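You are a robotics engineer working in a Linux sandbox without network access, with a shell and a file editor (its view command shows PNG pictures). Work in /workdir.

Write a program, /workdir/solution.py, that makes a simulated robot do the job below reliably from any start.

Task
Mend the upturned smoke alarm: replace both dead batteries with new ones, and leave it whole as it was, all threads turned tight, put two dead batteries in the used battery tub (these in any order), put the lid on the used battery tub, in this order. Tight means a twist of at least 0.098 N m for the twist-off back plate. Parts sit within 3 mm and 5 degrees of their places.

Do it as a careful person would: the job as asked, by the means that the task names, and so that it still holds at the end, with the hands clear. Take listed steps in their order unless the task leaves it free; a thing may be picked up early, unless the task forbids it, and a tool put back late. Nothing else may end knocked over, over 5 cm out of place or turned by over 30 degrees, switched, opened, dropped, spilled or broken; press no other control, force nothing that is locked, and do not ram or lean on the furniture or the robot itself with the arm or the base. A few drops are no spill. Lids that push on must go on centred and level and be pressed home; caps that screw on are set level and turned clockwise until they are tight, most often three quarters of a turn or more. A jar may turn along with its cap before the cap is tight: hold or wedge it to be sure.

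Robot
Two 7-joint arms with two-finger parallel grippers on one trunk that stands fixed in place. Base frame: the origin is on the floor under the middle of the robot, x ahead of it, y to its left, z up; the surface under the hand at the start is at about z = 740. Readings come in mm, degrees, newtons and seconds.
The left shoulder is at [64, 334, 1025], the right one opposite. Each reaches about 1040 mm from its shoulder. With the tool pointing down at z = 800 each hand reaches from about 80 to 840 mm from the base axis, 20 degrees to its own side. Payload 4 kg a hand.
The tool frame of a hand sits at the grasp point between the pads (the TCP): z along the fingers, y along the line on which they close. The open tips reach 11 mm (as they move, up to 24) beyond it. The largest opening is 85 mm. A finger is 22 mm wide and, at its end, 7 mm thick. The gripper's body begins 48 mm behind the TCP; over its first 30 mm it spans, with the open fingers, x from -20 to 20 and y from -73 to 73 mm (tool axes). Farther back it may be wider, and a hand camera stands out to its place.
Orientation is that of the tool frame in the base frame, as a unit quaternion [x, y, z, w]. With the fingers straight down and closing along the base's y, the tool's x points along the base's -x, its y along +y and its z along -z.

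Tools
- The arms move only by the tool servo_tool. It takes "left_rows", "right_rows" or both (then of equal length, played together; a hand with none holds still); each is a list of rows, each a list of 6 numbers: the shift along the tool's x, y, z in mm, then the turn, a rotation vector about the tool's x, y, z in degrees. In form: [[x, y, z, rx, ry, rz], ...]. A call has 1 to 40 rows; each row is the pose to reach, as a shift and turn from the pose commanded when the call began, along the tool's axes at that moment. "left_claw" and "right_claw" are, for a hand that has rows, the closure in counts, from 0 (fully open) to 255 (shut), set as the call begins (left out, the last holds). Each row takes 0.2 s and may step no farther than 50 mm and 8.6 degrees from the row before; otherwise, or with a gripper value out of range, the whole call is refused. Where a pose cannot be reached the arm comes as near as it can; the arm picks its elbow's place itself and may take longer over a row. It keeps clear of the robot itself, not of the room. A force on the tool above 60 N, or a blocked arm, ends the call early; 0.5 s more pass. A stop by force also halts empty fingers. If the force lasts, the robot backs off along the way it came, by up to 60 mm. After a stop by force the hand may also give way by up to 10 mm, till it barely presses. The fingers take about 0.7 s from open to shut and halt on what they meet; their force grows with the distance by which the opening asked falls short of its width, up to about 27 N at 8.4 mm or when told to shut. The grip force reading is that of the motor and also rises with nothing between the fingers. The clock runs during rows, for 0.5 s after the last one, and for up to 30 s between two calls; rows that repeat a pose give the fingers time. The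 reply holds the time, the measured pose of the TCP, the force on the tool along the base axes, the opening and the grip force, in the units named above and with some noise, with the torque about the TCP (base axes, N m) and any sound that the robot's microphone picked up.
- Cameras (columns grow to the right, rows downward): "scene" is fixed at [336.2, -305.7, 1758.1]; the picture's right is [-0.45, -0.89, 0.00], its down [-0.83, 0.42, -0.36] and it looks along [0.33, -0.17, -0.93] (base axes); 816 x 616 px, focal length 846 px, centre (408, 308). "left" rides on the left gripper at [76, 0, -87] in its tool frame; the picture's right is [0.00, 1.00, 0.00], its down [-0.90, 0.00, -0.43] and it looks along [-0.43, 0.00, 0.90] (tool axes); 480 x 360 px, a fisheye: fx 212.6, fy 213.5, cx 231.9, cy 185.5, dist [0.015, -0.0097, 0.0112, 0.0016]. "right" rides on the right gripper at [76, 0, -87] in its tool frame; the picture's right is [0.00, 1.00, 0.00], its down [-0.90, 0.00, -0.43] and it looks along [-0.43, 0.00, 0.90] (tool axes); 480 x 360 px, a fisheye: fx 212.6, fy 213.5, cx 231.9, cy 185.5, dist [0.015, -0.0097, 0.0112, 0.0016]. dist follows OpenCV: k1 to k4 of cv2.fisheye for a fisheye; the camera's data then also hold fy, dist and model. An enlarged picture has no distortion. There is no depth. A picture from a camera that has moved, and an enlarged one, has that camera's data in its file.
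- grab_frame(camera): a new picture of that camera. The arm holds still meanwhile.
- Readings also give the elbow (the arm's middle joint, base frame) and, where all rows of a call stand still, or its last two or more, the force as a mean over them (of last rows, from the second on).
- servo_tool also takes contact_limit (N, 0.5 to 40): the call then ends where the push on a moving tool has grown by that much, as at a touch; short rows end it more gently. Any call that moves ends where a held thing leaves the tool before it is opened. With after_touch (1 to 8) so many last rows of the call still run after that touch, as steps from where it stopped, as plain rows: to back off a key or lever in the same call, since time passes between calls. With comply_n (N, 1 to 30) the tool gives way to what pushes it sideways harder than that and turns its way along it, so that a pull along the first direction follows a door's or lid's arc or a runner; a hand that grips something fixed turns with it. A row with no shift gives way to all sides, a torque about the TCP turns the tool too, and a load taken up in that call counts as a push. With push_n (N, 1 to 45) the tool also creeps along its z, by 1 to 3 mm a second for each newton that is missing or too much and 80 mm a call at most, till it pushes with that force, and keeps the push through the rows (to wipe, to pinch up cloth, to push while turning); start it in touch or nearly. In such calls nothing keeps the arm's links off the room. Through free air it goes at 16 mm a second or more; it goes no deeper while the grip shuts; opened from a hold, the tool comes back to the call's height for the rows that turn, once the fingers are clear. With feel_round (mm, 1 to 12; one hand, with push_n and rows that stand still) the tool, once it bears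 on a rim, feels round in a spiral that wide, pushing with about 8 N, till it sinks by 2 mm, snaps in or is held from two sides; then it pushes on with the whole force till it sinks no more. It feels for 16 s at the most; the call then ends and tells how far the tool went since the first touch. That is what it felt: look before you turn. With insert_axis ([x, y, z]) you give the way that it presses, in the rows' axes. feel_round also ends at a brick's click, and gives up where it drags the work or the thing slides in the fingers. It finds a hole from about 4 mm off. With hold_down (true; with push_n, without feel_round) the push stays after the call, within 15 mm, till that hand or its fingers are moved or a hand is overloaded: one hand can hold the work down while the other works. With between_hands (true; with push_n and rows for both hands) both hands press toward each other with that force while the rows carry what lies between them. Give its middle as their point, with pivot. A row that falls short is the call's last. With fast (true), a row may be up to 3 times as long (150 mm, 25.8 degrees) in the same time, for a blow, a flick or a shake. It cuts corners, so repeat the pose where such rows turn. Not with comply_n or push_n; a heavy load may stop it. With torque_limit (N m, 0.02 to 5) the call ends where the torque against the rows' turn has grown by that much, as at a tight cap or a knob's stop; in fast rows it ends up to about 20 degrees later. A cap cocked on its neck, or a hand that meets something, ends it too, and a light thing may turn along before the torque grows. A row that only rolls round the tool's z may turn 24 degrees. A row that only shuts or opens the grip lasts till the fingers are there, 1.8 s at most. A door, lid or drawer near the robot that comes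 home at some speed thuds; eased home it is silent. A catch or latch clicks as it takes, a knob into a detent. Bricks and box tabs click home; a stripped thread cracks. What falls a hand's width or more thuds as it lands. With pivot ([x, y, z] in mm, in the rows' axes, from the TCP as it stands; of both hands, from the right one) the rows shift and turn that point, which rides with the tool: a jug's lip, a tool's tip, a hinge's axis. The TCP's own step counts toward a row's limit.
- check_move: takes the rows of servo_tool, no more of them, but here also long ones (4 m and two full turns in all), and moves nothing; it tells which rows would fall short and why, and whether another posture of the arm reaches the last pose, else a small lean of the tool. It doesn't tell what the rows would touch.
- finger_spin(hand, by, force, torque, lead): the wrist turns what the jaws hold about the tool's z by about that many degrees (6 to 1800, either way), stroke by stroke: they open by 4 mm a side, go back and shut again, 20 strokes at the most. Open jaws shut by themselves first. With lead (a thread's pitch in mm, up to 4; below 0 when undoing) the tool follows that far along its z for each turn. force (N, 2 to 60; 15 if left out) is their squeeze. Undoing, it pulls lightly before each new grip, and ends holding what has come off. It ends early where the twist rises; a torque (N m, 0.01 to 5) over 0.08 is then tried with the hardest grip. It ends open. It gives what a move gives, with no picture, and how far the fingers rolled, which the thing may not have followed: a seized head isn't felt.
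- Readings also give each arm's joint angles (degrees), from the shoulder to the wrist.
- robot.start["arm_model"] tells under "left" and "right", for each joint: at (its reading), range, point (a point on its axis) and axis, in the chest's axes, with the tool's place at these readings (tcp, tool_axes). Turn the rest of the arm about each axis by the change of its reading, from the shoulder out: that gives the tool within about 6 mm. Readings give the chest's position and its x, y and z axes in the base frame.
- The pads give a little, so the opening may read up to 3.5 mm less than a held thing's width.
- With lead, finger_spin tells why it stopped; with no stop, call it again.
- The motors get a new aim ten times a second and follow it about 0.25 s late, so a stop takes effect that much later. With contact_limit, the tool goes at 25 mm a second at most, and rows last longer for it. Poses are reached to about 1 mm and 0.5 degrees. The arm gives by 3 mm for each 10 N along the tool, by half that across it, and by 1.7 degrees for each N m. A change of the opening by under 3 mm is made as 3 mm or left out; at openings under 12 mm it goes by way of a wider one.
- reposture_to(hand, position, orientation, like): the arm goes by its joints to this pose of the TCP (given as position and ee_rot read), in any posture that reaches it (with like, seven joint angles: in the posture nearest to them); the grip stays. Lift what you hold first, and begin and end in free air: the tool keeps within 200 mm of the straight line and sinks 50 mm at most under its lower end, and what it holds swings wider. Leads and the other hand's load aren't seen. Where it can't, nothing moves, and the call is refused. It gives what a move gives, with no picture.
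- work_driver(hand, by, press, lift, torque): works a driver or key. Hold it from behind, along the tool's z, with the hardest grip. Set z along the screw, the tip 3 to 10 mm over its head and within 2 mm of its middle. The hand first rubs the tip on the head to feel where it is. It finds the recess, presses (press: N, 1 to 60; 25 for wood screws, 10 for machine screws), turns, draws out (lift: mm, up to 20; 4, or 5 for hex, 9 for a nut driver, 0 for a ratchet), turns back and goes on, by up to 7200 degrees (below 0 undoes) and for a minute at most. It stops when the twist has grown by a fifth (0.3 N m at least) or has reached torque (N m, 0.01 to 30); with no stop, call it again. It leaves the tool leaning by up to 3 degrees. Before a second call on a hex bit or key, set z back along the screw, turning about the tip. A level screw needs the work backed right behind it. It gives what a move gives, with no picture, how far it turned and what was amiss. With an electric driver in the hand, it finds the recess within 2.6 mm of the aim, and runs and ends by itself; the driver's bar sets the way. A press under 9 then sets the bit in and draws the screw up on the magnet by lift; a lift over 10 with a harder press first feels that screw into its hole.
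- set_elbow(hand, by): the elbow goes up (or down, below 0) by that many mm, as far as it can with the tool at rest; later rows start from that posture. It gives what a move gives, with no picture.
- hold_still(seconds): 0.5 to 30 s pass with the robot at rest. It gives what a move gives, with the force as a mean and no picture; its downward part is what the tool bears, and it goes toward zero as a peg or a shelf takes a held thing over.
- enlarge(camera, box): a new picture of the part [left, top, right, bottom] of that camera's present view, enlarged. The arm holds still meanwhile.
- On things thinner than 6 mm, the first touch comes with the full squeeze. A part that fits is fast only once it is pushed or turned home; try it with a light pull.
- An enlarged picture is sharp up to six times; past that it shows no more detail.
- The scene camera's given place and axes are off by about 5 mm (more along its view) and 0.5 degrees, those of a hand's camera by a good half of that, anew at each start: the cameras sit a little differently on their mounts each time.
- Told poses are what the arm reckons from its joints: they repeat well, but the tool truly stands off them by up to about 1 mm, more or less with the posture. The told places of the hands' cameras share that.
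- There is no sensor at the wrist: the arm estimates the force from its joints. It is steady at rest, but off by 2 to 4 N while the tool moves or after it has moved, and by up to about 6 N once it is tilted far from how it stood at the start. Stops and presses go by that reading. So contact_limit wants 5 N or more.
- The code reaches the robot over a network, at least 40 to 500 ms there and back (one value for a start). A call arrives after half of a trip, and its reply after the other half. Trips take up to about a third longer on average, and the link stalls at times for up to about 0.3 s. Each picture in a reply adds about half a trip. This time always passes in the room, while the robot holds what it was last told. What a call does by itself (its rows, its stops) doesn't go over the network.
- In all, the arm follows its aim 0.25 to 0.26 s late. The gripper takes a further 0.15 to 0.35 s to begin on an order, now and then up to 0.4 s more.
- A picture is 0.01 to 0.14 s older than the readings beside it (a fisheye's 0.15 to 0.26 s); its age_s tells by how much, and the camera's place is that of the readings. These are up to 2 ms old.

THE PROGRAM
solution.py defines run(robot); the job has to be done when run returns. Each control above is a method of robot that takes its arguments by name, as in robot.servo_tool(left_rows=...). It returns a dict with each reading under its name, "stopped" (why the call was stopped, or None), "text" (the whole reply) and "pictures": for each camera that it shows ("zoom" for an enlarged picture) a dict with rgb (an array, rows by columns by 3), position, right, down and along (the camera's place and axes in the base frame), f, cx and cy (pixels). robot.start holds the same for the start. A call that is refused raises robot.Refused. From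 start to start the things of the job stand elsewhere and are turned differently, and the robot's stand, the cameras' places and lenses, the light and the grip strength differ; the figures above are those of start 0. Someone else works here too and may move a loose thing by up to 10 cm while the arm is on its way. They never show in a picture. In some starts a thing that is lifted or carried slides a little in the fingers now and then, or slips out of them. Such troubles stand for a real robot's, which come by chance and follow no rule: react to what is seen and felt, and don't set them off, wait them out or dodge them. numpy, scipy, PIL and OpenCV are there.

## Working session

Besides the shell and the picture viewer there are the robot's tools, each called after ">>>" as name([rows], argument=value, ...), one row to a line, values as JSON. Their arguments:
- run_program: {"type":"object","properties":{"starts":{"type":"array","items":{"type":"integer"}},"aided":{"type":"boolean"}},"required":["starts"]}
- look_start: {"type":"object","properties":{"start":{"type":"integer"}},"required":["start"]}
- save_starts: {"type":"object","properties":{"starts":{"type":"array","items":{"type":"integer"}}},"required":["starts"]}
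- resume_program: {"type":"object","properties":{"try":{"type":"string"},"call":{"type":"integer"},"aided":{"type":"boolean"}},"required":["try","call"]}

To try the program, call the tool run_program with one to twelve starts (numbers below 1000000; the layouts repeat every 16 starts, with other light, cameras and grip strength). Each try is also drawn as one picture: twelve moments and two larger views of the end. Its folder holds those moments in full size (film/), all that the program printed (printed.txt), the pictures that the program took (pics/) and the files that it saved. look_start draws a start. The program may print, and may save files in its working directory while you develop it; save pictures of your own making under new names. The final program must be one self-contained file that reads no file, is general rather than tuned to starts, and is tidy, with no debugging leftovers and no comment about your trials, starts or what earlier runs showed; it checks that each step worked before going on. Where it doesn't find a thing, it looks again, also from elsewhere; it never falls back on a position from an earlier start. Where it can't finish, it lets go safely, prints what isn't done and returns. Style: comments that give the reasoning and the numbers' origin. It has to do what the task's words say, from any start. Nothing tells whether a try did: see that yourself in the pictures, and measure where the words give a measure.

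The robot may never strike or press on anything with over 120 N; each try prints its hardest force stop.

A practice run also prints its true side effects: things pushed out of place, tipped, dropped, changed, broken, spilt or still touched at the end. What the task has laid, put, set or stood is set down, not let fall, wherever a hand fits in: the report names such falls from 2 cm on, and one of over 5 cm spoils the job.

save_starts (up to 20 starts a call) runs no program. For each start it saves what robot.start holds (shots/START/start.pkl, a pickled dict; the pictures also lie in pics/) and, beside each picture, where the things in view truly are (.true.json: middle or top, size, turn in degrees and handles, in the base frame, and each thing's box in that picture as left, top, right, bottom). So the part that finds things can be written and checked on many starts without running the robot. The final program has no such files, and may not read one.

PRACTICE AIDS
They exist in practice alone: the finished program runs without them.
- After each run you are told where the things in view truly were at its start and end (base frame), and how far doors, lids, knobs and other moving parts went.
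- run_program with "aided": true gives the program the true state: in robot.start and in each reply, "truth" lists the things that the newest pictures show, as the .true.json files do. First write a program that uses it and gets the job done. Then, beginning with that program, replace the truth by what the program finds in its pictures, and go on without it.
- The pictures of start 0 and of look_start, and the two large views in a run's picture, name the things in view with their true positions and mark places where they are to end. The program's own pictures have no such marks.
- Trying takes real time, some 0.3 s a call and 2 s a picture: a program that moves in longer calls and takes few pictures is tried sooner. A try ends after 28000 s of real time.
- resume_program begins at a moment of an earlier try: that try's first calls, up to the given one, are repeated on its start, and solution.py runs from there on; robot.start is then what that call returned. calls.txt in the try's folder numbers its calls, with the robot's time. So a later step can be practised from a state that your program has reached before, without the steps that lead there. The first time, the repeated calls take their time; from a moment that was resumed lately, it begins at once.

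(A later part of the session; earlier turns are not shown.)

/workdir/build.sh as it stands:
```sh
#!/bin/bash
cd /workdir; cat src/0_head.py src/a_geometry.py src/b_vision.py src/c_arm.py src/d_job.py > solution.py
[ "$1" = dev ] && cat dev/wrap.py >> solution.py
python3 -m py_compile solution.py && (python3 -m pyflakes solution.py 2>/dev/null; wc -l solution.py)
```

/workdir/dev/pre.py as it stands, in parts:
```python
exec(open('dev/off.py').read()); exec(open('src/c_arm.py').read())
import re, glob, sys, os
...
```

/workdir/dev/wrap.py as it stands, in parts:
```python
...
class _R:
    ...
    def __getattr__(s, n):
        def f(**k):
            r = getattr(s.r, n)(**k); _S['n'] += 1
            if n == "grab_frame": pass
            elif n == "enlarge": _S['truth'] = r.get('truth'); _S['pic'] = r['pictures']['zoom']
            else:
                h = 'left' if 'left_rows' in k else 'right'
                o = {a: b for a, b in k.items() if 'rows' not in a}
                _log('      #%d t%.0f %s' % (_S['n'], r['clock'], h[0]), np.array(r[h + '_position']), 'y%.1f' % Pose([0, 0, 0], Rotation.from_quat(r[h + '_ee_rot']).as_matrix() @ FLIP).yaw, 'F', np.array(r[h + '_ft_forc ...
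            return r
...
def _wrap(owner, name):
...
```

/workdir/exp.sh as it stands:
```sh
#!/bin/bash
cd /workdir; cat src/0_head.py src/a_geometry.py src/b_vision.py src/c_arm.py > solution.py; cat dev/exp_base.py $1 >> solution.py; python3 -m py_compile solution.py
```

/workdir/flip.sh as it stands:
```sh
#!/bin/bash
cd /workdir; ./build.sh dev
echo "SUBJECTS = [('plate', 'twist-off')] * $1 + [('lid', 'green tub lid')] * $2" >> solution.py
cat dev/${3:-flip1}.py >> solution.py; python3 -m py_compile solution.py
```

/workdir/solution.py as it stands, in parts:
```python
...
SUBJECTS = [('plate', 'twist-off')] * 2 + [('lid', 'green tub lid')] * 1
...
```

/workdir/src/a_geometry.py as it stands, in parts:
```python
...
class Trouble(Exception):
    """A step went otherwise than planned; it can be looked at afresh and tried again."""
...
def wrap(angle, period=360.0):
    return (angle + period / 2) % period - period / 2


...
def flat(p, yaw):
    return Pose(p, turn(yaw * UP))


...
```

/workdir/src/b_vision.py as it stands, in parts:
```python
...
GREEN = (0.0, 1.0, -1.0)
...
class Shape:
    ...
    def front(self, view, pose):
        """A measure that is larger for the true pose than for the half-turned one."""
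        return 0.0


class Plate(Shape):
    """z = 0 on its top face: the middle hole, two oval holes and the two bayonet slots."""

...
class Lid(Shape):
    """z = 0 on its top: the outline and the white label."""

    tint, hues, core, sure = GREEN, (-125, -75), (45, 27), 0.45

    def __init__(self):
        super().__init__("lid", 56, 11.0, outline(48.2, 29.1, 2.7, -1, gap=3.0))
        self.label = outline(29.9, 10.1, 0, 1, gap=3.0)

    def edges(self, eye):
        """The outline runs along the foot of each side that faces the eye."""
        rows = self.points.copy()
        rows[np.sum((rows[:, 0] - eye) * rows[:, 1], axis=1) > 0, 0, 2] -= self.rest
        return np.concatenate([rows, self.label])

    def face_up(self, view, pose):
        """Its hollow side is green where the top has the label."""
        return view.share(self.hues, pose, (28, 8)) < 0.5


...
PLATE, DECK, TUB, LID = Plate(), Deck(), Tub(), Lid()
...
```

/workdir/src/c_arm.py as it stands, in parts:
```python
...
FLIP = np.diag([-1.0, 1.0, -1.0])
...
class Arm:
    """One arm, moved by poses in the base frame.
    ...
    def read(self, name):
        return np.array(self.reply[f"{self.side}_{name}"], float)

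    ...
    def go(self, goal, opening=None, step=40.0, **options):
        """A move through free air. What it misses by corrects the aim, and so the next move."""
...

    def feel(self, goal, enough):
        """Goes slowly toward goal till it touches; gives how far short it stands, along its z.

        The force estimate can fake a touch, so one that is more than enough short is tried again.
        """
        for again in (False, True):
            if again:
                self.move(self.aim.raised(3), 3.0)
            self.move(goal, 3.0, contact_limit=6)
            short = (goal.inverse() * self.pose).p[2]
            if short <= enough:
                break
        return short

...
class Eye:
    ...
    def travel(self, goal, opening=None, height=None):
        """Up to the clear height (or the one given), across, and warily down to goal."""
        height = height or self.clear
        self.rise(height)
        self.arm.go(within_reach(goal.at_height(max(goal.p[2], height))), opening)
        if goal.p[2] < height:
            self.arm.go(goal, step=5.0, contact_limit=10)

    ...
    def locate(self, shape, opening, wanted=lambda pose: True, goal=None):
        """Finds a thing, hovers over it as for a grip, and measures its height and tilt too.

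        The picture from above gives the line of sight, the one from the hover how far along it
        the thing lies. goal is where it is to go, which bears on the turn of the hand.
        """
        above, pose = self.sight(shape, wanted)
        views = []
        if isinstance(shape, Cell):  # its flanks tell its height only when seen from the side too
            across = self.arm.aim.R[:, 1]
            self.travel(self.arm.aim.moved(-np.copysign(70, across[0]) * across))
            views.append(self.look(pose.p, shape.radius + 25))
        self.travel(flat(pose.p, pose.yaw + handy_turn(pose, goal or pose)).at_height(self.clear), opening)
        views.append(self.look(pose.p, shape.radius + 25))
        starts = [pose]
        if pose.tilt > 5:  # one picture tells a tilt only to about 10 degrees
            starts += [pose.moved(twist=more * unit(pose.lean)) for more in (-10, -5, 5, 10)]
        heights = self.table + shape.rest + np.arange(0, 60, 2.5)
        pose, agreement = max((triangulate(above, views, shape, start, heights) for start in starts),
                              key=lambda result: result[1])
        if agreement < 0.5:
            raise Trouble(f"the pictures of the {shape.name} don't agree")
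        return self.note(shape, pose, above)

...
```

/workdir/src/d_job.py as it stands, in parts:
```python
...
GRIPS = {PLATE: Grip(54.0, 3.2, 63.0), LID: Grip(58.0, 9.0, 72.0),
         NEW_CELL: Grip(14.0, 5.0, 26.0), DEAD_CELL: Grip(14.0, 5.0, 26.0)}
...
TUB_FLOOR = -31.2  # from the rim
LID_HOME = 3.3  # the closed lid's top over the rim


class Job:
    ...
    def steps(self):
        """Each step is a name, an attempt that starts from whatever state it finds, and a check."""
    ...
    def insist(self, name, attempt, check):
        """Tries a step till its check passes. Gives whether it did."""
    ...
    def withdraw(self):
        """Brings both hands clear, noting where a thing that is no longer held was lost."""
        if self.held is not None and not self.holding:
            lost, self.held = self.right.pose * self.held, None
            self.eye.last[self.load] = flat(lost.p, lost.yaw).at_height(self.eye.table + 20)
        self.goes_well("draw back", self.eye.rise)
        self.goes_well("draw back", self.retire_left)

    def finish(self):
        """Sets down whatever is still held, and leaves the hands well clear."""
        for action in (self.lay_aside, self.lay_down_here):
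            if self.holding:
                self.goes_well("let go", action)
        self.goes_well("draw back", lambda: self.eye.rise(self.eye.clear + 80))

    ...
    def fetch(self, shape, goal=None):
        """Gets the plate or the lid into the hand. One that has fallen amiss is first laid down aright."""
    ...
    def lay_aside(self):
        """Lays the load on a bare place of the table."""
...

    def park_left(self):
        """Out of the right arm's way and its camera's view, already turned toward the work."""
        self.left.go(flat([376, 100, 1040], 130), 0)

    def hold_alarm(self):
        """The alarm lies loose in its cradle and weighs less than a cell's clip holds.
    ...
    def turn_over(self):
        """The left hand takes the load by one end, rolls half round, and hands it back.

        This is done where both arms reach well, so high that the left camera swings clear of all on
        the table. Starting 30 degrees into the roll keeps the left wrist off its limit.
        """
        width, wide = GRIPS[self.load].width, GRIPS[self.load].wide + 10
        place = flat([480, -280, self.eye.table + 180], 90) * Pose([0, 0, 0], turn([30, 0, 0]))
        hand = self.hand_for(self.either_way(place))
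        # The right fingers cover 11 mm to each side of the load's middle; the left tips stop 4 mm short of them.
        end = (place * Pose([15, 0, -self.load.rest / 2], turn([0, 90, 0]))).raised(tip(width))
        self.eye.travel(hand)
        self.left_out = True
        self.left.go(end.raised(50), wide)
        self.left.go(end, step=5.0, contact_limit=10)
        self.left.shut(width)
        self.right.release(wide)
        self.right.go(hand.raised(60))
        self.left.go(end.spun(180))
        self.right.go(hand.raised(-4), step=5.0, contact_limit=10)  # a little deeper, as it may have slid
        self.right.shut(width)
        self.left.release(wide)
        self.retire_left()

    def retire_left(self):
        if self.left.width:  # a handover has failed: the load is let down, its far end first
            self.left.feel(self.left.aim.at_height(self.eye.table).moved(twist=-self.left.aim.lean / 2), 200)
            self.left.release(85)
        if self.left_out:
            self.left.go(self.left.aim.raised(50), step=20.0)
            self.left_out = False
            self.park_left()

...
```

View /tmp/m1.png

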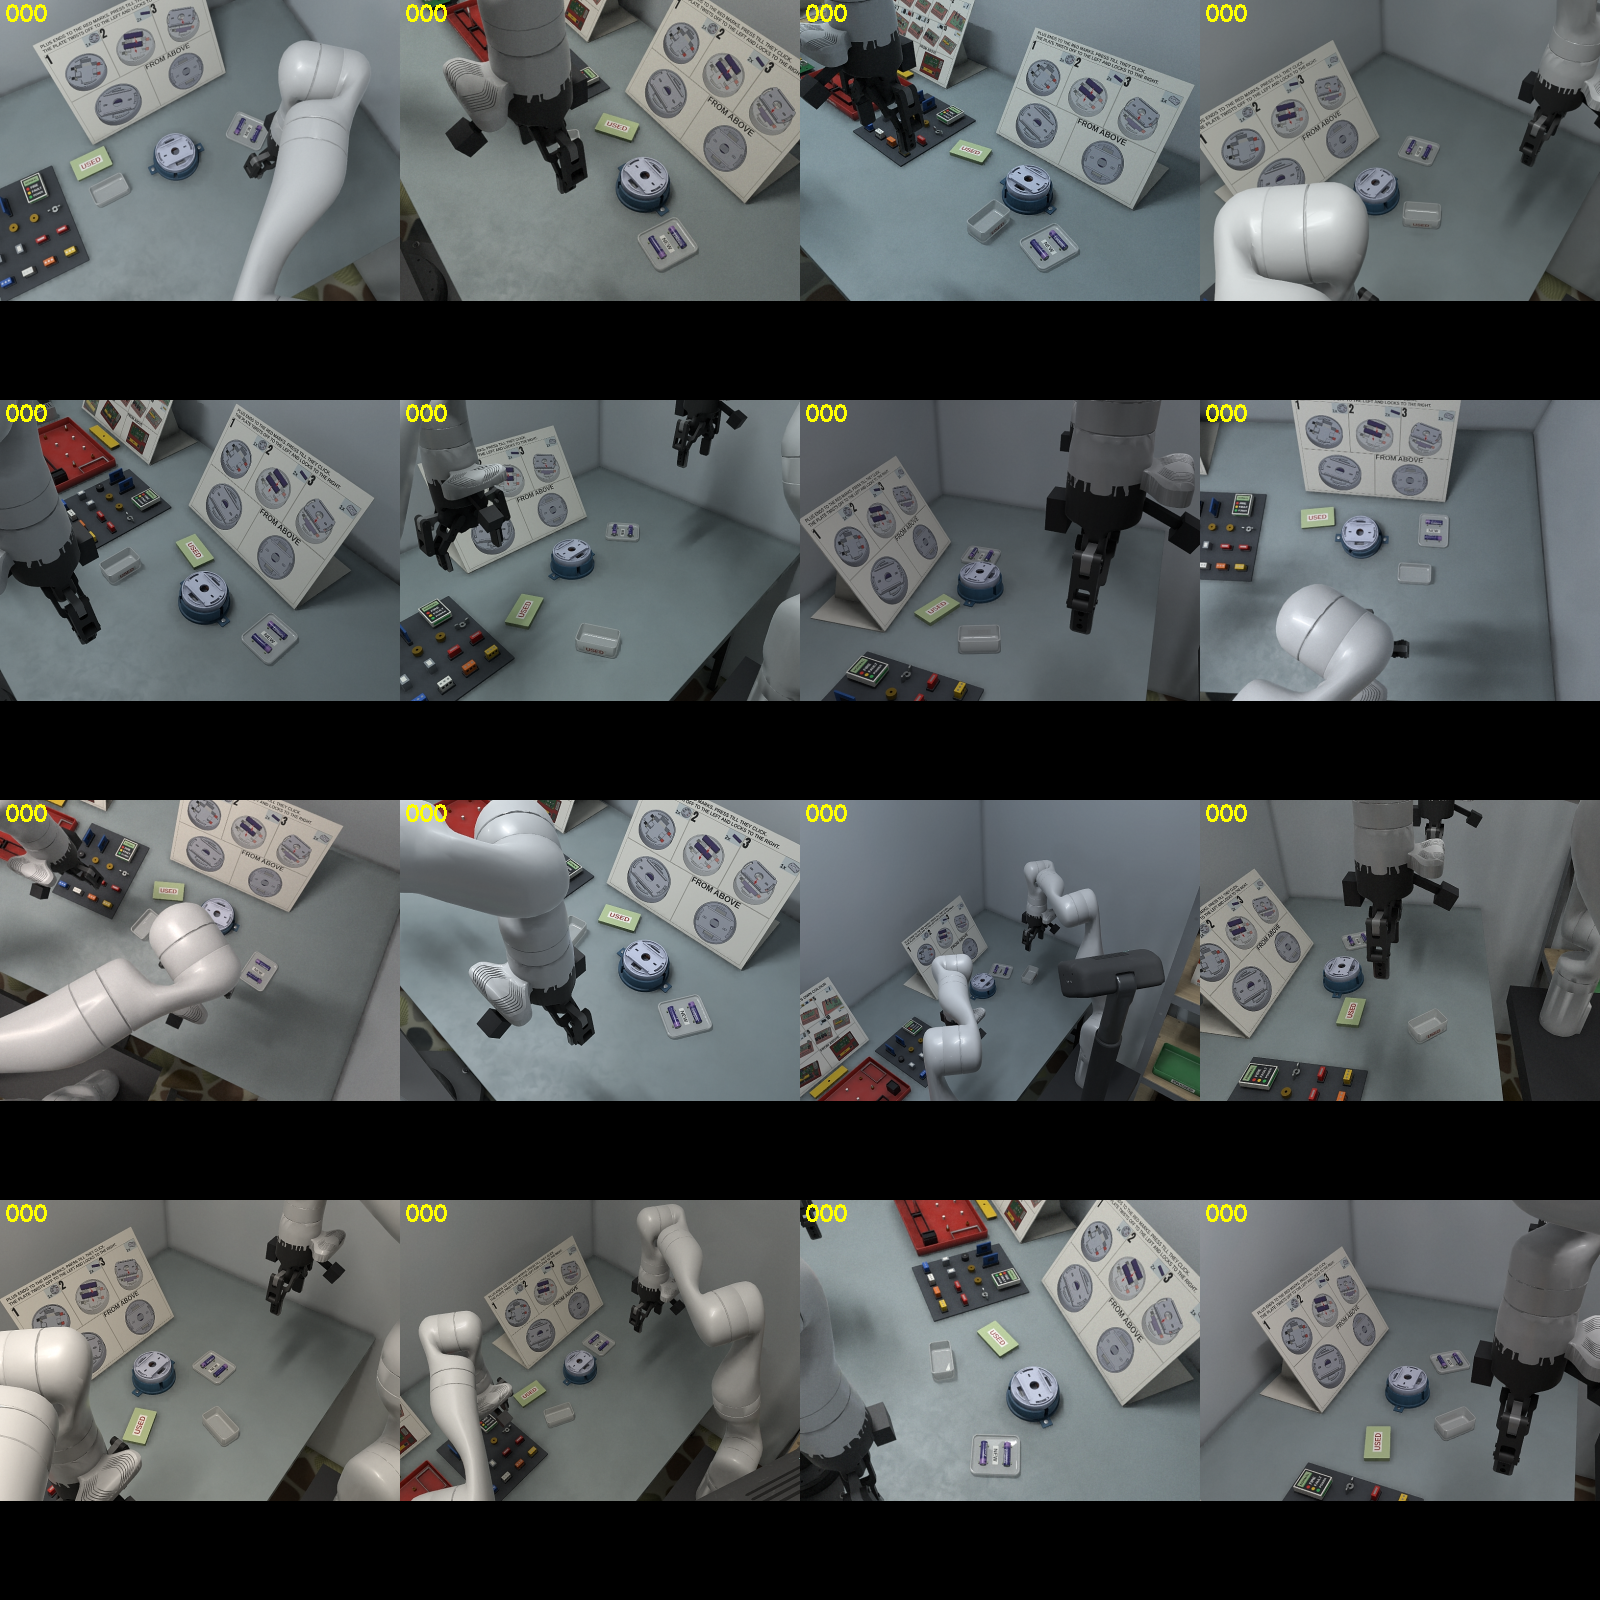

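```bash
cd /workdir; python3 - <<'E'
def sub(p,a,b):
    s=open(p).read(); assert s.count(a)==1,(p,a,s.count(a)); open(p,'w').write(s.replace(a,b))
V='src/b_vision.py'; A='src/c_arm.py'; J='src/d_job.py'
sub(V,'''        """A measure that is larger for the true pose than for the half-turned one."""
        return 0.0
''','''        """A measure that is larger for the true pose than for the half-turned one."""
        return 0.0

    def face_up(self, view, pose):
        return True
''')
sub(V,'''    """z = 0 on its top: the outline and the white label."""

    tint, hues, core, sure = GREEN, (-125, -75), (45, 27), 0.45
''','''    """z = 0 on its top: the outline and the white label. Face down, only the outline scores."""

    tint, hues, core, sure = GREEN, (-125, -75), (45, 27), 0.4
''')
sub(A,'''        if agreement < 0.5:
''','''        if agreement < (0.5 if shape.face_up(views[-1], pose) else 0.33):  # the lid's label is a third of its edges
''')
E
cat > dev/flip3.py <<'E'

# ======================================================================== DEV ONLY: a handover that fails, then drops
_wrap(Job, 'turn_over'); _wrap(Job, 'pick_up'); _wrap(Job, 'retire_left')
_X = dict(fail=None)
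_sh2 = Arm.shut
def _shut3(self, width):
    if _X['fail'] == self.side and _X.get('inside'):
        _X['fail'] = None; return _sh2(self, width + 10)
    return _sh2(self, width)
Arm.shut = _shut3
_to = Job.turn_over
def _to2(self):
    _X['inside'] = True
    try: return _to(self)
    finally: _X['inside'] = False
Job.turn_over = _to2
def _truth(job, name):
    t = [t for t in _S['truth'] or [] if name in t['name']]
    return t and (t[0]['centre'], t[0]['tilt'])
def _run(robot):
    job = Job(robot); steps = job.steps()
    for s in steps[:2]: job.insist(*s)
    for (shape, name), side in zip(SUBJECTS, ['right', 'left', 'left', 'right']):
        shape = dict(plate=PLATE, lid=LID)[shape]
        try:
            job.fetch(shape); job.turn_over(); job.lay_aside()
        except Trouble as e:
            print('SETUP TROUBLE', e); job.withdraw()
        done = []; _X['fail'] = side
        ok = job.insist('recover', lambda: (job.fetch(shape), job.lay_aside(), done.append(1)), lambda: bool(done))
        p = job.eye.locate(shape, GRIPS[shape].wide); _X['fail'] = None
        print(name, side, ok, round(p.p[2] - job.eye.table, 1), _truth(job, name))
    job.finish()
E
./flip.sh 2 2 flip3
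```

```text
1440 solution.py
```

>>> run_program(starts=[148,149,150,151], aided=true)

```text
start 148: the program ran to its end; ended at 1151 s after 585 calls; force stops 0; side effects: none; picture: runs/047_start148/film.png
truly, at the start (base frame, mm): fresh battery middle [674.0, -583.0, 751.0], turned -88.0 degrees; fresh battery middle [722.0, -581.0, 751.0], turned 92.0 degrees; twist-off back plate middle [650.0, -420.0, 795.0], turned -90.0 degrees; used battery tub top [554.0, -219.0, 744.0], turned 0.0 degrees; used battery tub middle [554.0, -219.0, 758.0], turned 0.0 degrees; upturned smoke alarm middle [650.0, -420.0, 771.0], turned -90.0 degrees; orange terminal plug middle [546.0, -41.0, 756.0], turned -90.0 degrees; white terminal plug middle [546.0, 11.0, 756.0], turned -90.0 degrees; yellow terminal plug middle [546.0, -93.0, 756.0], turned -90.0 degrees; blue terminal plug middle [546.0, 63.0, 756.0], turned -90.0 degrees; grey relay middle [604.0, 11.0, 758.0], turned -90.0 degrees; red fuse carrier middle [604.0, -41.0, 756.0], turned -90.0 degrees; grey relay middle [604.0, 63.0, 758.0], turned -90.0 degrees; red fuse carrier middle [604.0, -93.0, 756.0], turned -90.0 degrees; small clear tray middle [698.0, -582.0, 746.0], turned -88.0 degrees; dark parts holder middle [645.0, -15.0, 748.0], turned -90.0 degrees
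truly, at the end (base frame, mm): fresh battery middle [674.0, -583.0, 751.0], turned -88.0 degrees; fresh battery middle [722.0, -581.0, 751.0], turned 92.0 degrees; twist-off back plate middle [511.0, -420.0, 744.0], turned 0.0 degrees; dead battery middle [636.0, -421.0, 783.0], turned -89.0 degrees; dead battery middle [665.0, -420.0, 783.0], turned -89.0 degrees; used battery tub top [573.0, -203.0, 744.0], turned 5.0 degrees; used battery tub middle [573.0, -203.0, 758.0], turned 5.0 degrees; green tub lid middle [568.0, -562.0, 745.0], turned 60.0 degrees; upturned smoke alarm middle [650.0, -420.0, 771.0], turned -89.0 degrees; small clear tray middle [698.0, -582.0, 746.0], turned -88.0 degrees; blue terminal plug middle [546.0, 63.0, 756.0], turned -90.0 degrees; white terminal plug middle [546.0, 11.0, 756.0], turned -90.0 degrees; orange terminal plug middle [546.0, -41.0, 756.0], turned -90.0 degrees; grey relay middle [604.0, 63.0, 758.0], turned -90.0 degrees; grey relay middle [604.0, 11.0, 758.0], turned -90.0 degrees; yellow terminal plug middle [546.0, -93.0, 756.0], turned -90.0 degrees
While trying to recover: it slipped out of the fingers
While trying to recover: the jaws met 54 mm instead of 64
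While trying to recover: it slipped out of the fingers
twist-off right True 5.1 ([511.0, -419.0, 744.0], 0)
While trying to recover: the jaws met 54 mm instead of 64
While trying to recover: it slipped out of the fingers
twist-off left True 5.4 ([511.0, -420.0, 744.0], 0)
While trying to recover: the jaws met 58 mm instead of 68
green tub lid left True 11.1 ([568.0, -562.0, 745.0], 0)
While trying to recover: the jaws met 58 mm instead of 68
green tub lid right True 11.6 ([568.0, -562.0, 745.0], 0)

start 149: the program ran to its end; ended at 499 s after 265 calls; force stops 0; side effects: none; picture: runs/047_start149/film.png
truly, at the start (base frame, mm): fresh battery middle [633.0, -647.0, 751.0], turned -52.0 degrees; fresh battery middle [671.0, -618.0, 751.0], turned 128.0 degrees; twist-off back plate middle [650.0, -420.0, 795.0], turned -90.0 degrees; dead battery middle [664.0, -421.0, 783.0], turned -90.0 degrees; used battery tub top [408.0, -268.0, 744.0], turned -151.0 degrees; used battery tub middle [408.0, -268.0, 758.0], turned -151.0 degrees; orange terminal plug middle [546.0, -41.0, 756.0], turned -90.0 degrees; white terminal plug middle [546.0, 11.0, 756.0], turned -90.0 degrees; yellow terminal plug middle [546.0, -93.0, 756.0], turned -90.0 degrees; blue terminal plug middle [546.0, 63.0, 756.0], turned -90.0 degrees; grey relay middle [604.0, 11.0, 758.0], turned -90.0 degrees; red fuse carrier middle [604.0, -41.0, 756.0], turned -90.0 degrees; red fuse carrier middle [604.0, -93.0, 756.0], turned -90.0 degrees; grey relay middle [604.0, 63.0, 758.0], turned -90.0 degrees; small clear tray middle [652.0, -632.0, 746.0], turned -52.0 degrees; dark parts holder middle [645.0, -15.0, 748.0], turned -90.0 degrees
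truly, at the end (base frame, mm): fresh battery middle [633.0, -647.0, 751.0], turned -52.0 degrees; fresh battery middle [671.0, -618.0, 751.0], turned 128.0 degrees; twist-off back plate middle [510.0, -420.0, 744.0], turned 0.0 degrees; dead battery middle [636.0, -422.0, 783.0], turned -89.0 degrees; dead battery middle [665.0, -421.0, 783.0], turned -89.0 degrees; used battery tub top [408.0, -268.0, 744.0], turned -152.0 degrees; used battery tub middle [408.0, -268.0, 758.0], turned -152.0 degrees; green tub lid middle [720.0, -299.0, 745.0], turned 60.0 degrees; yellow terminal plug middle [546.0, -93.0, 756.0], turned -90.0 degrees; upturned smoke alarm middle [650.0, -421.0, 771.0], turned -89.0 degrees; orange terminal plug middle [546.0, -41.0, 756.0], turned -90.0 degrees; red fuse carrier middle [604.0, -93.0, 756.0], turned -90.0 degrees; battery leaflet middle [904.0, -417.0, 873.0], turned -94.0 degrees; red fuse carrier middle [604.0, -41.0, 756.0], turned -90.0 degrees; white terminal plug middle [546.0, 11.0, 756.0], turned -90.0 degrees; wing nut middle [662.0, -93.0, 755.0], turned -90.0 degrees
While trying to recover: the jaws met 54 mm instead of 64
twist-off right True 5.5 ([511.0, -420.0, 744.0], 0)
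SETUP TROUBLE stopped in row 2 (left hand): the arm was blocked (upper arm on something outside); the commanded pose is now the measured one
While trying to draw back: stopped in row 3 (left hand): the arm was blocked (upper arm on something outside); the commanded pose is now the measured one
twist-off left True 5.3 ([510.0, -420.0, 744.0], 0)
SETUP TROUBLE the right hand doesn't get to [ 559. -141.  849.]
While trying to draw back: the left hand doesn't get to [ 482. -114.  935.]
green tub lid left True 11.9 ([721.0, -299.0, 745.0], 0)
SETUP TROUBLE the left hand doesn't get to [ 477. -196.  914.]
While trying to draw back: the left hand doesn't get to [ 481. -115.  935.]
green tub lid right True 11.8 ([720.0, -299.0, 745.0], 0)

start 150: the program ran to its end; ended at 1109 s after 568 calls; force stops 0; side effects: none; picture: runs/047_start150/film.png
truly, at the start (base frame, mm): fresh battery middle [736.0, -563.0, 751.0], turned -85.0 degrees; fresh battery middle [784.0, -558.0, 751.0], turned 95.0 degrees; twist-off back plate middle [700.0, -420.0, 795.0], turned -90.0 degrees; dead battery middle [715.0, -421.0, 783.0], turned -90.0 degrees; used battery tub top [618.0, -231.0, 744.0], turned 24.0 degrees; used battery tub middle [618.0, -231.0, 758.0], turned 24.0 degrees; orange terminal plug middle [596.0, -41.0, 756.0], turned -90.0 degrees; white terminal plug middle [596.0, 11.0, 756.0], turned -90.0 degrees; yellow terminal plug middle [596.0, -93.0, 756.0], turned -90.0 degrees; blue terminal plug middle [596.0, 63.0, 756.0], turned -90.0 degrees; grey relay middle [654.0, 11.0, 758.0], turned -90.0 degrees; red fuse carrier middle [654.0, -41.0, 756.0], turned -90.0 degrees; grey relay middle [654.0, 63.0, 758.0], turned -90.0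 degrees; red fuse carrier middle [654.0, -93.0, 756.0], turned -90.0 degrees; brass thumb nut middle [712.0, -41.0, 753.0], turned -90.0 degrees; brass thumb nut middle [712.0, 11.0, 753.0], turned -90.0 degrees
truly, at the end (base frame, mm): fresh battery middle [736.0, -563.0, 751.0], turned -85.0 degrees; fresh battery middle [784.0, -558.0, 751.0], turned 95.0 degrees; twist-off back plate middle [561.0, -420.0, 744.0], turned 0.0 degrees; dead battery middle [686.0, -421.0, 783.0], turned -89.0 degrees; dead battery middle [715.0, -420.0, 783.0], turned -89.0 degrees; used battery tub top [618.0, -231.0, 744.0], turned 24.0 degrees; used battery tub middle [618.0, -231.0, 758.0], turned 24.0 degrees; green tub lid middle [631.0, -540.0, 745.0], turned 60.0 degrees; upturned smoke alarm middle [700.0, -420.0, 771.0], turned -89.0 degrees; small clear tray middle [760.0, -561.0, 746.0], turned -85.0 degrees; blue terminal plug middle [596.0, 63.0, 756.0], turned -90.0 degrees; battery leaflet middle [952.0, -385.0, 873.0], turned -83.0 degrees; white terminal plug middle [596.0, 11.0, 756.0], turned -90.0 degrees; orange terminal plug middle [596.0, -41.0, 756.0], turned -90.0 degrees; grey relay middle [654.0, 63.0, 758.0], turned -90.0 degrees; grey relay middle [654.0, 11.0, 758.0], turned -90.0 degrees
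While trying to recover: the jaws met 54 mm instead of 64
twist-off right True 5.0 ([561.0, -419.0, 744.0], 0)
While trying to recover: the jaws met 54 mm instead of 64
twist-off left True 4.8 ([561.0, -420.0, 744.0], 0)
While trying to recover: the jaws met 58 mm instead of 68
green tub lid left True 10.9 ([630.0, -540.0, 745.0], 0)
While trying to recover: the jaws met 58 mm instead of 68
green tub lid right True 11.0 ([631.0, -540.0, 745.0], 0)

start 151: the program ran to its end; ended at 665 s after 362 calls; force stops 0; side effects: none; picture: runs/047_start151/film.png
truly, at the start (base frame, mm): fresh battery middle [659.0, -625.0, 751.0], turned -92.0 degrees; fresh battery middle [707.0, -627.0, 751.0], turned 88.0 degrees; twist-off back plate middle [650.0, -420.0, 795.0], turned -90.0 degrees; dead battery middle [664.0, -421.0, 783.0], turned -90.0 degrees; used battery tub top [547.0, -574.0, 744.0], turned 89.0 degrees; used battery tub middle [547.0, -574.0, 758.0], turned 89.0 degrees; white terminal plug middle [546.0, 11.0, 756.0], turned -90.0 degrees; orange terminal plug middle [546.0, -41.0, 756.0], turned -90.0 degrees; grey relay middle [604.0, 11.0, 758.0], turned -90.0 degrees; red fuse carrier middle [604.0, -41.0, 756.0], turned -90.0 degrees; blue terminal plug middle [546.0, 63.0, 756.0], turned -90.0 degrees; yellow terminal plug middle [546.0, -93.0, 756.0], turned -90.0 degrees; grey relay middle [604.0, 63.0, 758.0], turned -90.0 degrees; red fuse carrier middle [604.0, -93.0, 756.0], turned -90.0 degrees; brass thumb nut middle [662.0, 11.0, 753.0], turned -90.0 degrees; brass thumb nut middle [662.0, -41.0, 753.0], turned -90.0 degrees
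truly, at the end (base frame, mm): fresh battery middle [659.0, -625.0, 751.0], turned -92.0 degrees; fresh battery middle [707.0, -627.0, 751.0], turned 88.0 degrees; twist-off back plate middle [510.0, -420.0, 744.0], turned 0.0 degrees; dead battery middle [636.0, -421.0, 783.0], turned -89.0 degrees; dead battery middle [665.0, -420.0, 783.0], turned -89.0 degrees; used battery tub top [547.0, -574.0, 744.0], turned 89.0 degrees; used battery tub middle [547.0, -574.0, 758.0], turned 89.0 degrees; green tub lid middle [516.0, -285.0, 745.0], turned -45.0 degrees; yellow terminal plug middle [546.0, -93.0, 756.0], turned -90.0 degrees; orange terminal plug middle [546.0, -41.0, 756.0], turned -90.0 degrees; red fuse carrier middle [604.0, -93.0, 756.0], turned -90.0 degrees; white terminal plug middle [546.0, 11.0, 756.0], turned -90.0 degrees; red fuse carrier middle [604.0, -41.0, 756.0], turned -90.0 degrees; upturned smoke alarm middle [650.0, -420.0, 771.0], turned -89.0 degrees; grey relay middle [604.0, 11.0, 758.0], turned -90.0 degrees; wing nut middle [662.0, -93.0, 755.0], turned -90.0 degrees
While trying to take the back plate off: it slipped out of the fingers
While trying to take the back plate off: it slipped out of the fingers
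While trying to recover: the jaws met 54 mm instead of 64
twist-off right True 4.8 ([510.0, -420.0, 744.0], 0)
SETUP TROUBLE stopped in row 2 (left hand): the arm was blocked (upper arm on something outside); the commanded pose is now the measured one
While trying to draw back: the left hand doesn't get to [ 481. -137.  927.]
twist-off left True 5.5 ([510.0, -420.0, 744.0], 0)
SETUP TROUBLE the left hand doesn't get to [ 477. -196.  915.]
While trying to draw back: the left hand doesn't get to [ 479. -126.  921.]
green tub lid left True 11.3 ([580.0, -299.0, 745.0], 0)
SETUP TROUBLE the left hand doesn't get to [ 477. -196.  915.]
While trying to draw back: stopped in row 2 (left hand): the arm was blocked (upper arm on something outside); the commanded pose is now the measured one
While trying to recover: something lies at the place chosen
While trying to draw back: stopped in row 1 (left hand): the arm was blocked (upper arm on something outside); the commanded pose is now the measured one
While trying to recover: it slipped out of the fingers
While trying to draw back: the left hand doesn't get to [482. -93. 935.]
green tub lid right True 11.4 ([516.0, -285.0, 745.0], 0)
```

```bash
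cd /workdir; grep -n " l \[\|> turn_over\|> retire\|TROUBLE" runs/047_start149/log.txt | cut -c1-190 | sed -n 1,70p
```

```text
2:      #1 t4 l [ 376.1   99.9 1040.1] y130.1 F [ 0.2 -0.4 -0.1] Tz 0.12 op 0.0 {'left_claw': 255}  
133:> turn_over
136:      #69 t131 l [ 478.6 -194.4  917. ] y120.1 F [ 3.5 -1.  -1.9] Tz -0.87 op 72.8 {'left_claw': 37}  
137:      #70 t134 l [ 478.8 -244.9  917.6] y120.1 F [ 3.9  0.5 -2.4] Tz -0.87 op 72.8 {'contact_limit': 10}  
138:      #71 t136 l [ 478.7 -244.8  917.2] y120.0 F [ 5.9  0.1 -2.4] Tz -0.88 op 53.9 {'left_claw': 255}  
143:      #76 t146 l [ 478.6 -245.2  917.3] y-83.0 F [ 3.8 -1.  -3.6] Tz -0.95 op 53.9   
144:      #77 t147 l [ 478.5 -245.1  917. ] y-60.2 F [ 4.7 -1.1 -2.3] Tz -0.97 op 53.9   
147:      #80 t154 l [ 478.6 -245.1  916.9] y-60.2 F [ 4.7 -1.2 -2.4] Tz -0.96 op 53.9   
148:      #81 t155 l [ 477.8 -245.1  916.7] y-60.2 F [ 6.5 -0.4 -3. ] Tz -1.19 op 73.2 {'left_claw': 37}  
149:      #82 t156 l [ 477.9 -245.1  916.8] y-60.2 F [ 6.5 -0.3 -3.1] Tz -1.19 op 73.2   
150:> retire_left
151:      #83 t158 l [ 478.7 -195.1  916.8] y-60.2 F [ 4.5  0.  -3.1] Tz -0.86 op 73.2   
152:      #84 t162 l [416.4 -15.6 991.5] y-163.5 F [ 2.2 -1.5 -0.8] Tz -0.2 op 0.0 {'left_claw': 255}  
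153:      #85 t166 l [ 376.3  100.7 1039.5] y129.8 F [ 0.9 -1.3  0.1] Tz 0.1 op 0.0 {'left_claw': 255}  
200:> turn_over
203:      #109 t212 l [ 479.  -194.6  917.4] y119.9 F [ 3.2 -0.8 -2.3] Tz -0.64 op 72.5 {'left_claw': 37}  
204:      #110 t215 l [ 478.2 -245.   917.1] y119.9 F [ 4.1  0.2 -2. ] Tz -0.82 op 72.5 {'contact_limit': 10}  
205:      #111 t217 l [ 478.4 -244.8  917.5] y120.0 F [ 4.9 -0.1 -2.5] Tz -0.83 op 53.9 {'left_claw': 255}  
210:      #116 t227 l [ 478.7 -244.6  917.6] y-83.4 F [ 3.   0.  -2.9] Tz -0.67 op 53.9   
211:      #117 t228 l [ 478.8 -244.3  917.5] y-60.1 F [ 4.3 -1.2 -2. ] Tz -0.81 op 53.9   
217:<  turn_over TROUBLE the jaws met 54 mm instead of 64
218:<  pick_up TROUBLE the jaws met 54 mm instead of 64
219:<  fetch TROUBLE the jaws met 54 mm instead of 64
221:> retire_left
223:      #123 t242 l [ 478.3 -245.2  858.4] y-60.2 F [ 3.8 -1.1 -2. ] Tz -0.71 op 53.9 {'contact_limit': 6}  
224:      #124 t247 l [ 479.1 -244.8  798.6] y-60.2 F [ 3.1 -2.2 -0.9] Tz -0.46 op 53.9 {'contact_limit': 6}  
225:      #125 t248 l [ 478.4 -245.4  791.6] y-60.4 F [ 1.  -1.2  0.9] Tz -0.31 op 53.9 {'contact_limit': 6} (left hand): the force on the tool changed by as much 
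227:      #126 t250 l [ 479.3 -244.5  792.3] y-60.0 F [ 3.1 -2.   0.7] Tz -0.35 op 53.9   
228:      #127 t251 l [ 478.8 -243.9  791.4] y-60.0 F [ 2.4 -0.4 -1.1] Tz -0.41 op 85.2 {'left_claw': 1}  
229:      #128 t252 l [ 478.8 -244.   791.5] y-60.0 F [ 2.5 -0.4 -1.2] Tz -0.42 op 85.2   
230:      #129 t254 l [ 478.8 -203.1  819.3] y-60.0 F [ 2.5 -2.1 -1.8] Tz -0.38 op 85.2   
231:      #130 t258 l [407.9   4.5 974.1] y-177.1 F [-0.9 -0.3  1.1] Tz 0.11 op 0.0 {'left_claw': 255}  
232:      #131 t261 l [ 376.4   98.1 1043.2] y129.9 F [-0.9  0.   0.9] Tz 0.16 op 0.0 {'left_claw': 255}  
233:      #132 t262 l [ 375.4   99.7 1039.9] y129.9 F [ 1.2 -1.2  0.2] Tz 0.16 op 0.0 {'left_claw': 255}  
323:> turn_over
326:      #172 t334 l [ 476.7 -189.6  919.1] y120.1 F [ 3.4 -1.  -3.1] Tz -0.74 op 72.8 {'left_claw': 37}  
327:      #173 t335 l [ 479.8 -187.9  921.6] y119.5 F [ 2.5  0.2 -2.7] Tz -0.61 op 72.8 {'left_claw': 37} (left hand): the arm was blocked (upper arm on someth 
328:<  turn_over TROUBLE stopped in row 2 (left hand): the arm was blocked (upper arm on something outside); the commanded pose is now the measured one
330:> retire_left
331:      #174 t336 l [ 479.5 -177.7  921.6] y119.5 F [ 5.2 -0.9 -2. ] Tz -1.09 op 72.8   
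332:      #175 t337 l [ 482.2 -164.3  933.3] y117.8 F [ 5.4 -1.  -2.4] Tz -0.99 op 72.8  (left hand): the arm was blocked (upper arm on someth 
333:<  retire_left TROUBLE stopped in row 3 (left hand): the arm was blocked (upper arm on something outside); the commanded pose is now the measured one
376:<  inspect TROUBLE the right hand doesn't get to [ 559. -141.  849.]
377:<  locate TROUBLE the right hand doesn't get to [ 559. -141.  849.]
378:<  pick_up TROUBLE the right hand doesn't get to [ 559. -141.  849.]
379:<  fetch TROUBLE the right hand doesn't get to [ 559. -141.  849.]
381:> retire_left
382:      #193 t372 l [ 486.  -160.1  931.7] y118.7 F [ 4.7  8.2 -4.1] Tz -0.57 op 77.5   
383:      #194 t373 l [ 486.  -160.1  931.7] y118.7 F [ 4.8  8.1 -3.9] Tz -0.58 op 77.5   
384:      #195 t374 l [ 486.  -160.1  931.7] y118.7 F [ 4.8  8.1 -4.1] Tz -0.57 op 77.5   
385:<  retire_left TROUBLE the left hand doesn't get to [ 482. -114.  935.]
478:> turn_over
482:      #239 t458 l [ 482.  -164.9  933. ] y117.7 F [ 4.1 -0.5 -1.1] Tz -0.89 op 82.5 {'left_claw': 10}  
483:      #240 t459 l [ 482.  -164.9  933. ] y117.7 F [ 4.3 -0.4 -1.2] Tz -0.9 op 82.5 {'left_claw': 10}  
484:      #241 t460 l [ 482.  -164.9  933.1] y117.7 F [ 4.2 -0.5 -1.2] Tz -0.91 op 82.5 {'left_claw': 10}  
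485:<  turn_over TROUBLE the left hand doesn't get to [ 477. -196.  914.]
487:> retire_left
488:      #242 t461 l [ 482.  -164.9  933.1] y117.7 F [ 4.2 -0.5 -1.2] Tz -0.9 op 82.5   
489:      #243 t462 l [ 482.  -164.9  933. ] y117.7 F [ 4.2 -0.5 -1.2] Tz -0.89 op 82.5   
490:      #244 t462 l [ 482.  -164.9  933. ] y117.7 F [ 4.1 -0.4 -1.1] Tz -0.89 op 82.5   
491:<  retire_left TROUBLE the left hand doesn't get to [ 481. -115.  935.]
```

View /workdir/runs/047_start149/film.png

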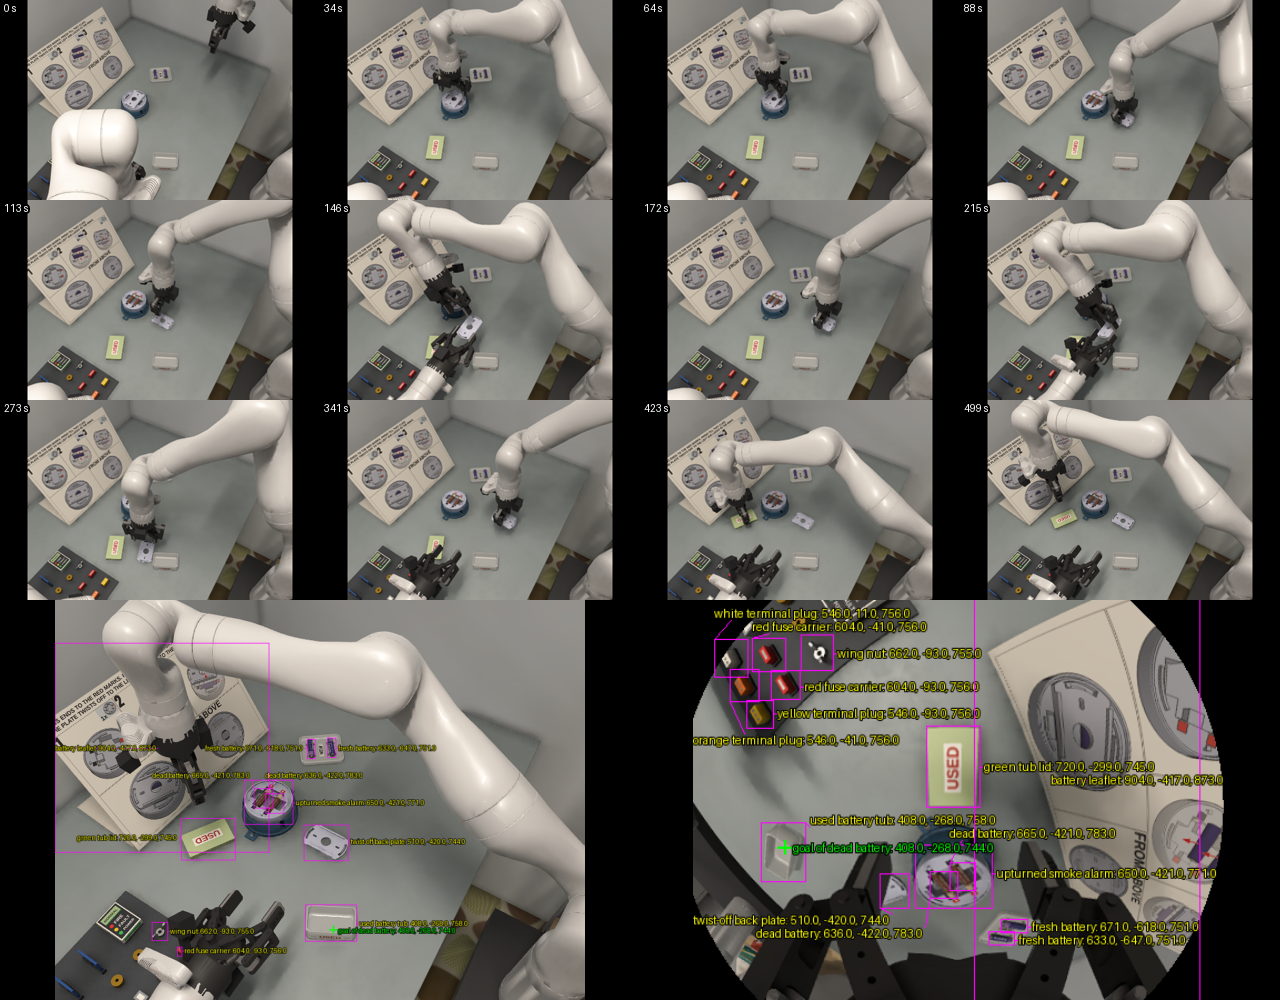

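```bash
cd /workdir; python3 - <<'E'
def sub(p,a,b):
    s=open(p).read(); assert s.count(a)==1,(p,a,s.count(a)); open(p,'w').write(s.replace(a,b))
V='src/b_vision.py'; A='src/c_arm.py'; J='src/d_job.py'
sub(A,'''    def feel(self, goal, enough):
''','''    def reposture(self, goal, joints):
        """Goes to goal in the posture nearest to these joint angles."""
        self.reply = self.robot.reposture_to(hand=self.side, position=goal.p.tolist(), like=joints,
                                             orientation=Rotation.from_matrix(goal.R @ FLIP).as_quat().tolist())
        self.aim = self.pose
        if self.reply["stopped"]:
            raise Trouble(self.reply["stopped"])

    def feel(self, goal, enough):
''')
sub(J,'''    def park_left(self):
        """Out of the right arm's way and its camera's view, already turned toward the work."""
        self.left.go(flat([376, 100, 1040], 130), 0)

''','')
s=open(J).read().replace('self.park_left()','self.left.go(LEFT_PARK, 0)'); open(J,'w').write(s)
sub(J,'''LID_HOME = 3.3  # the closed lid's top over the rim
''','''LID_HOME = 3.3  # the closed lid's top over the rim
LEFT_PARK = flat([376, 100, 1040], 130)  # out of the right arm's way and its camera's view, turned toward the work
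''')
sub(J,'''        self.eye.travel(hand)
        self.left_out = True
''','''        self.eye.travel(hand)
        # As the hand comes level the elbow swings out and down; starting it turned inward keeps it off the table.
        self.left.reposture(LEFT_PARK, [55, 12, 24, 95, -5, 74, 20])
        self.left_out = True
''')
sub('dev/wrap.py',"h = 'left' if 'left_rows' in k else 'right'","h = 'left' if 'left_rows' in k or k.get('hand') == 'left' else 'right'")
sub('dev/wrap.py',"'op', r[h + '_opening'], o or ''","'op', r[h + '_opening'], 'elb', round(r[h + '_elbow'][2]), o or ''")
E
./flip.sh 2 2 flip3
```

```text
1447 solution.py
```

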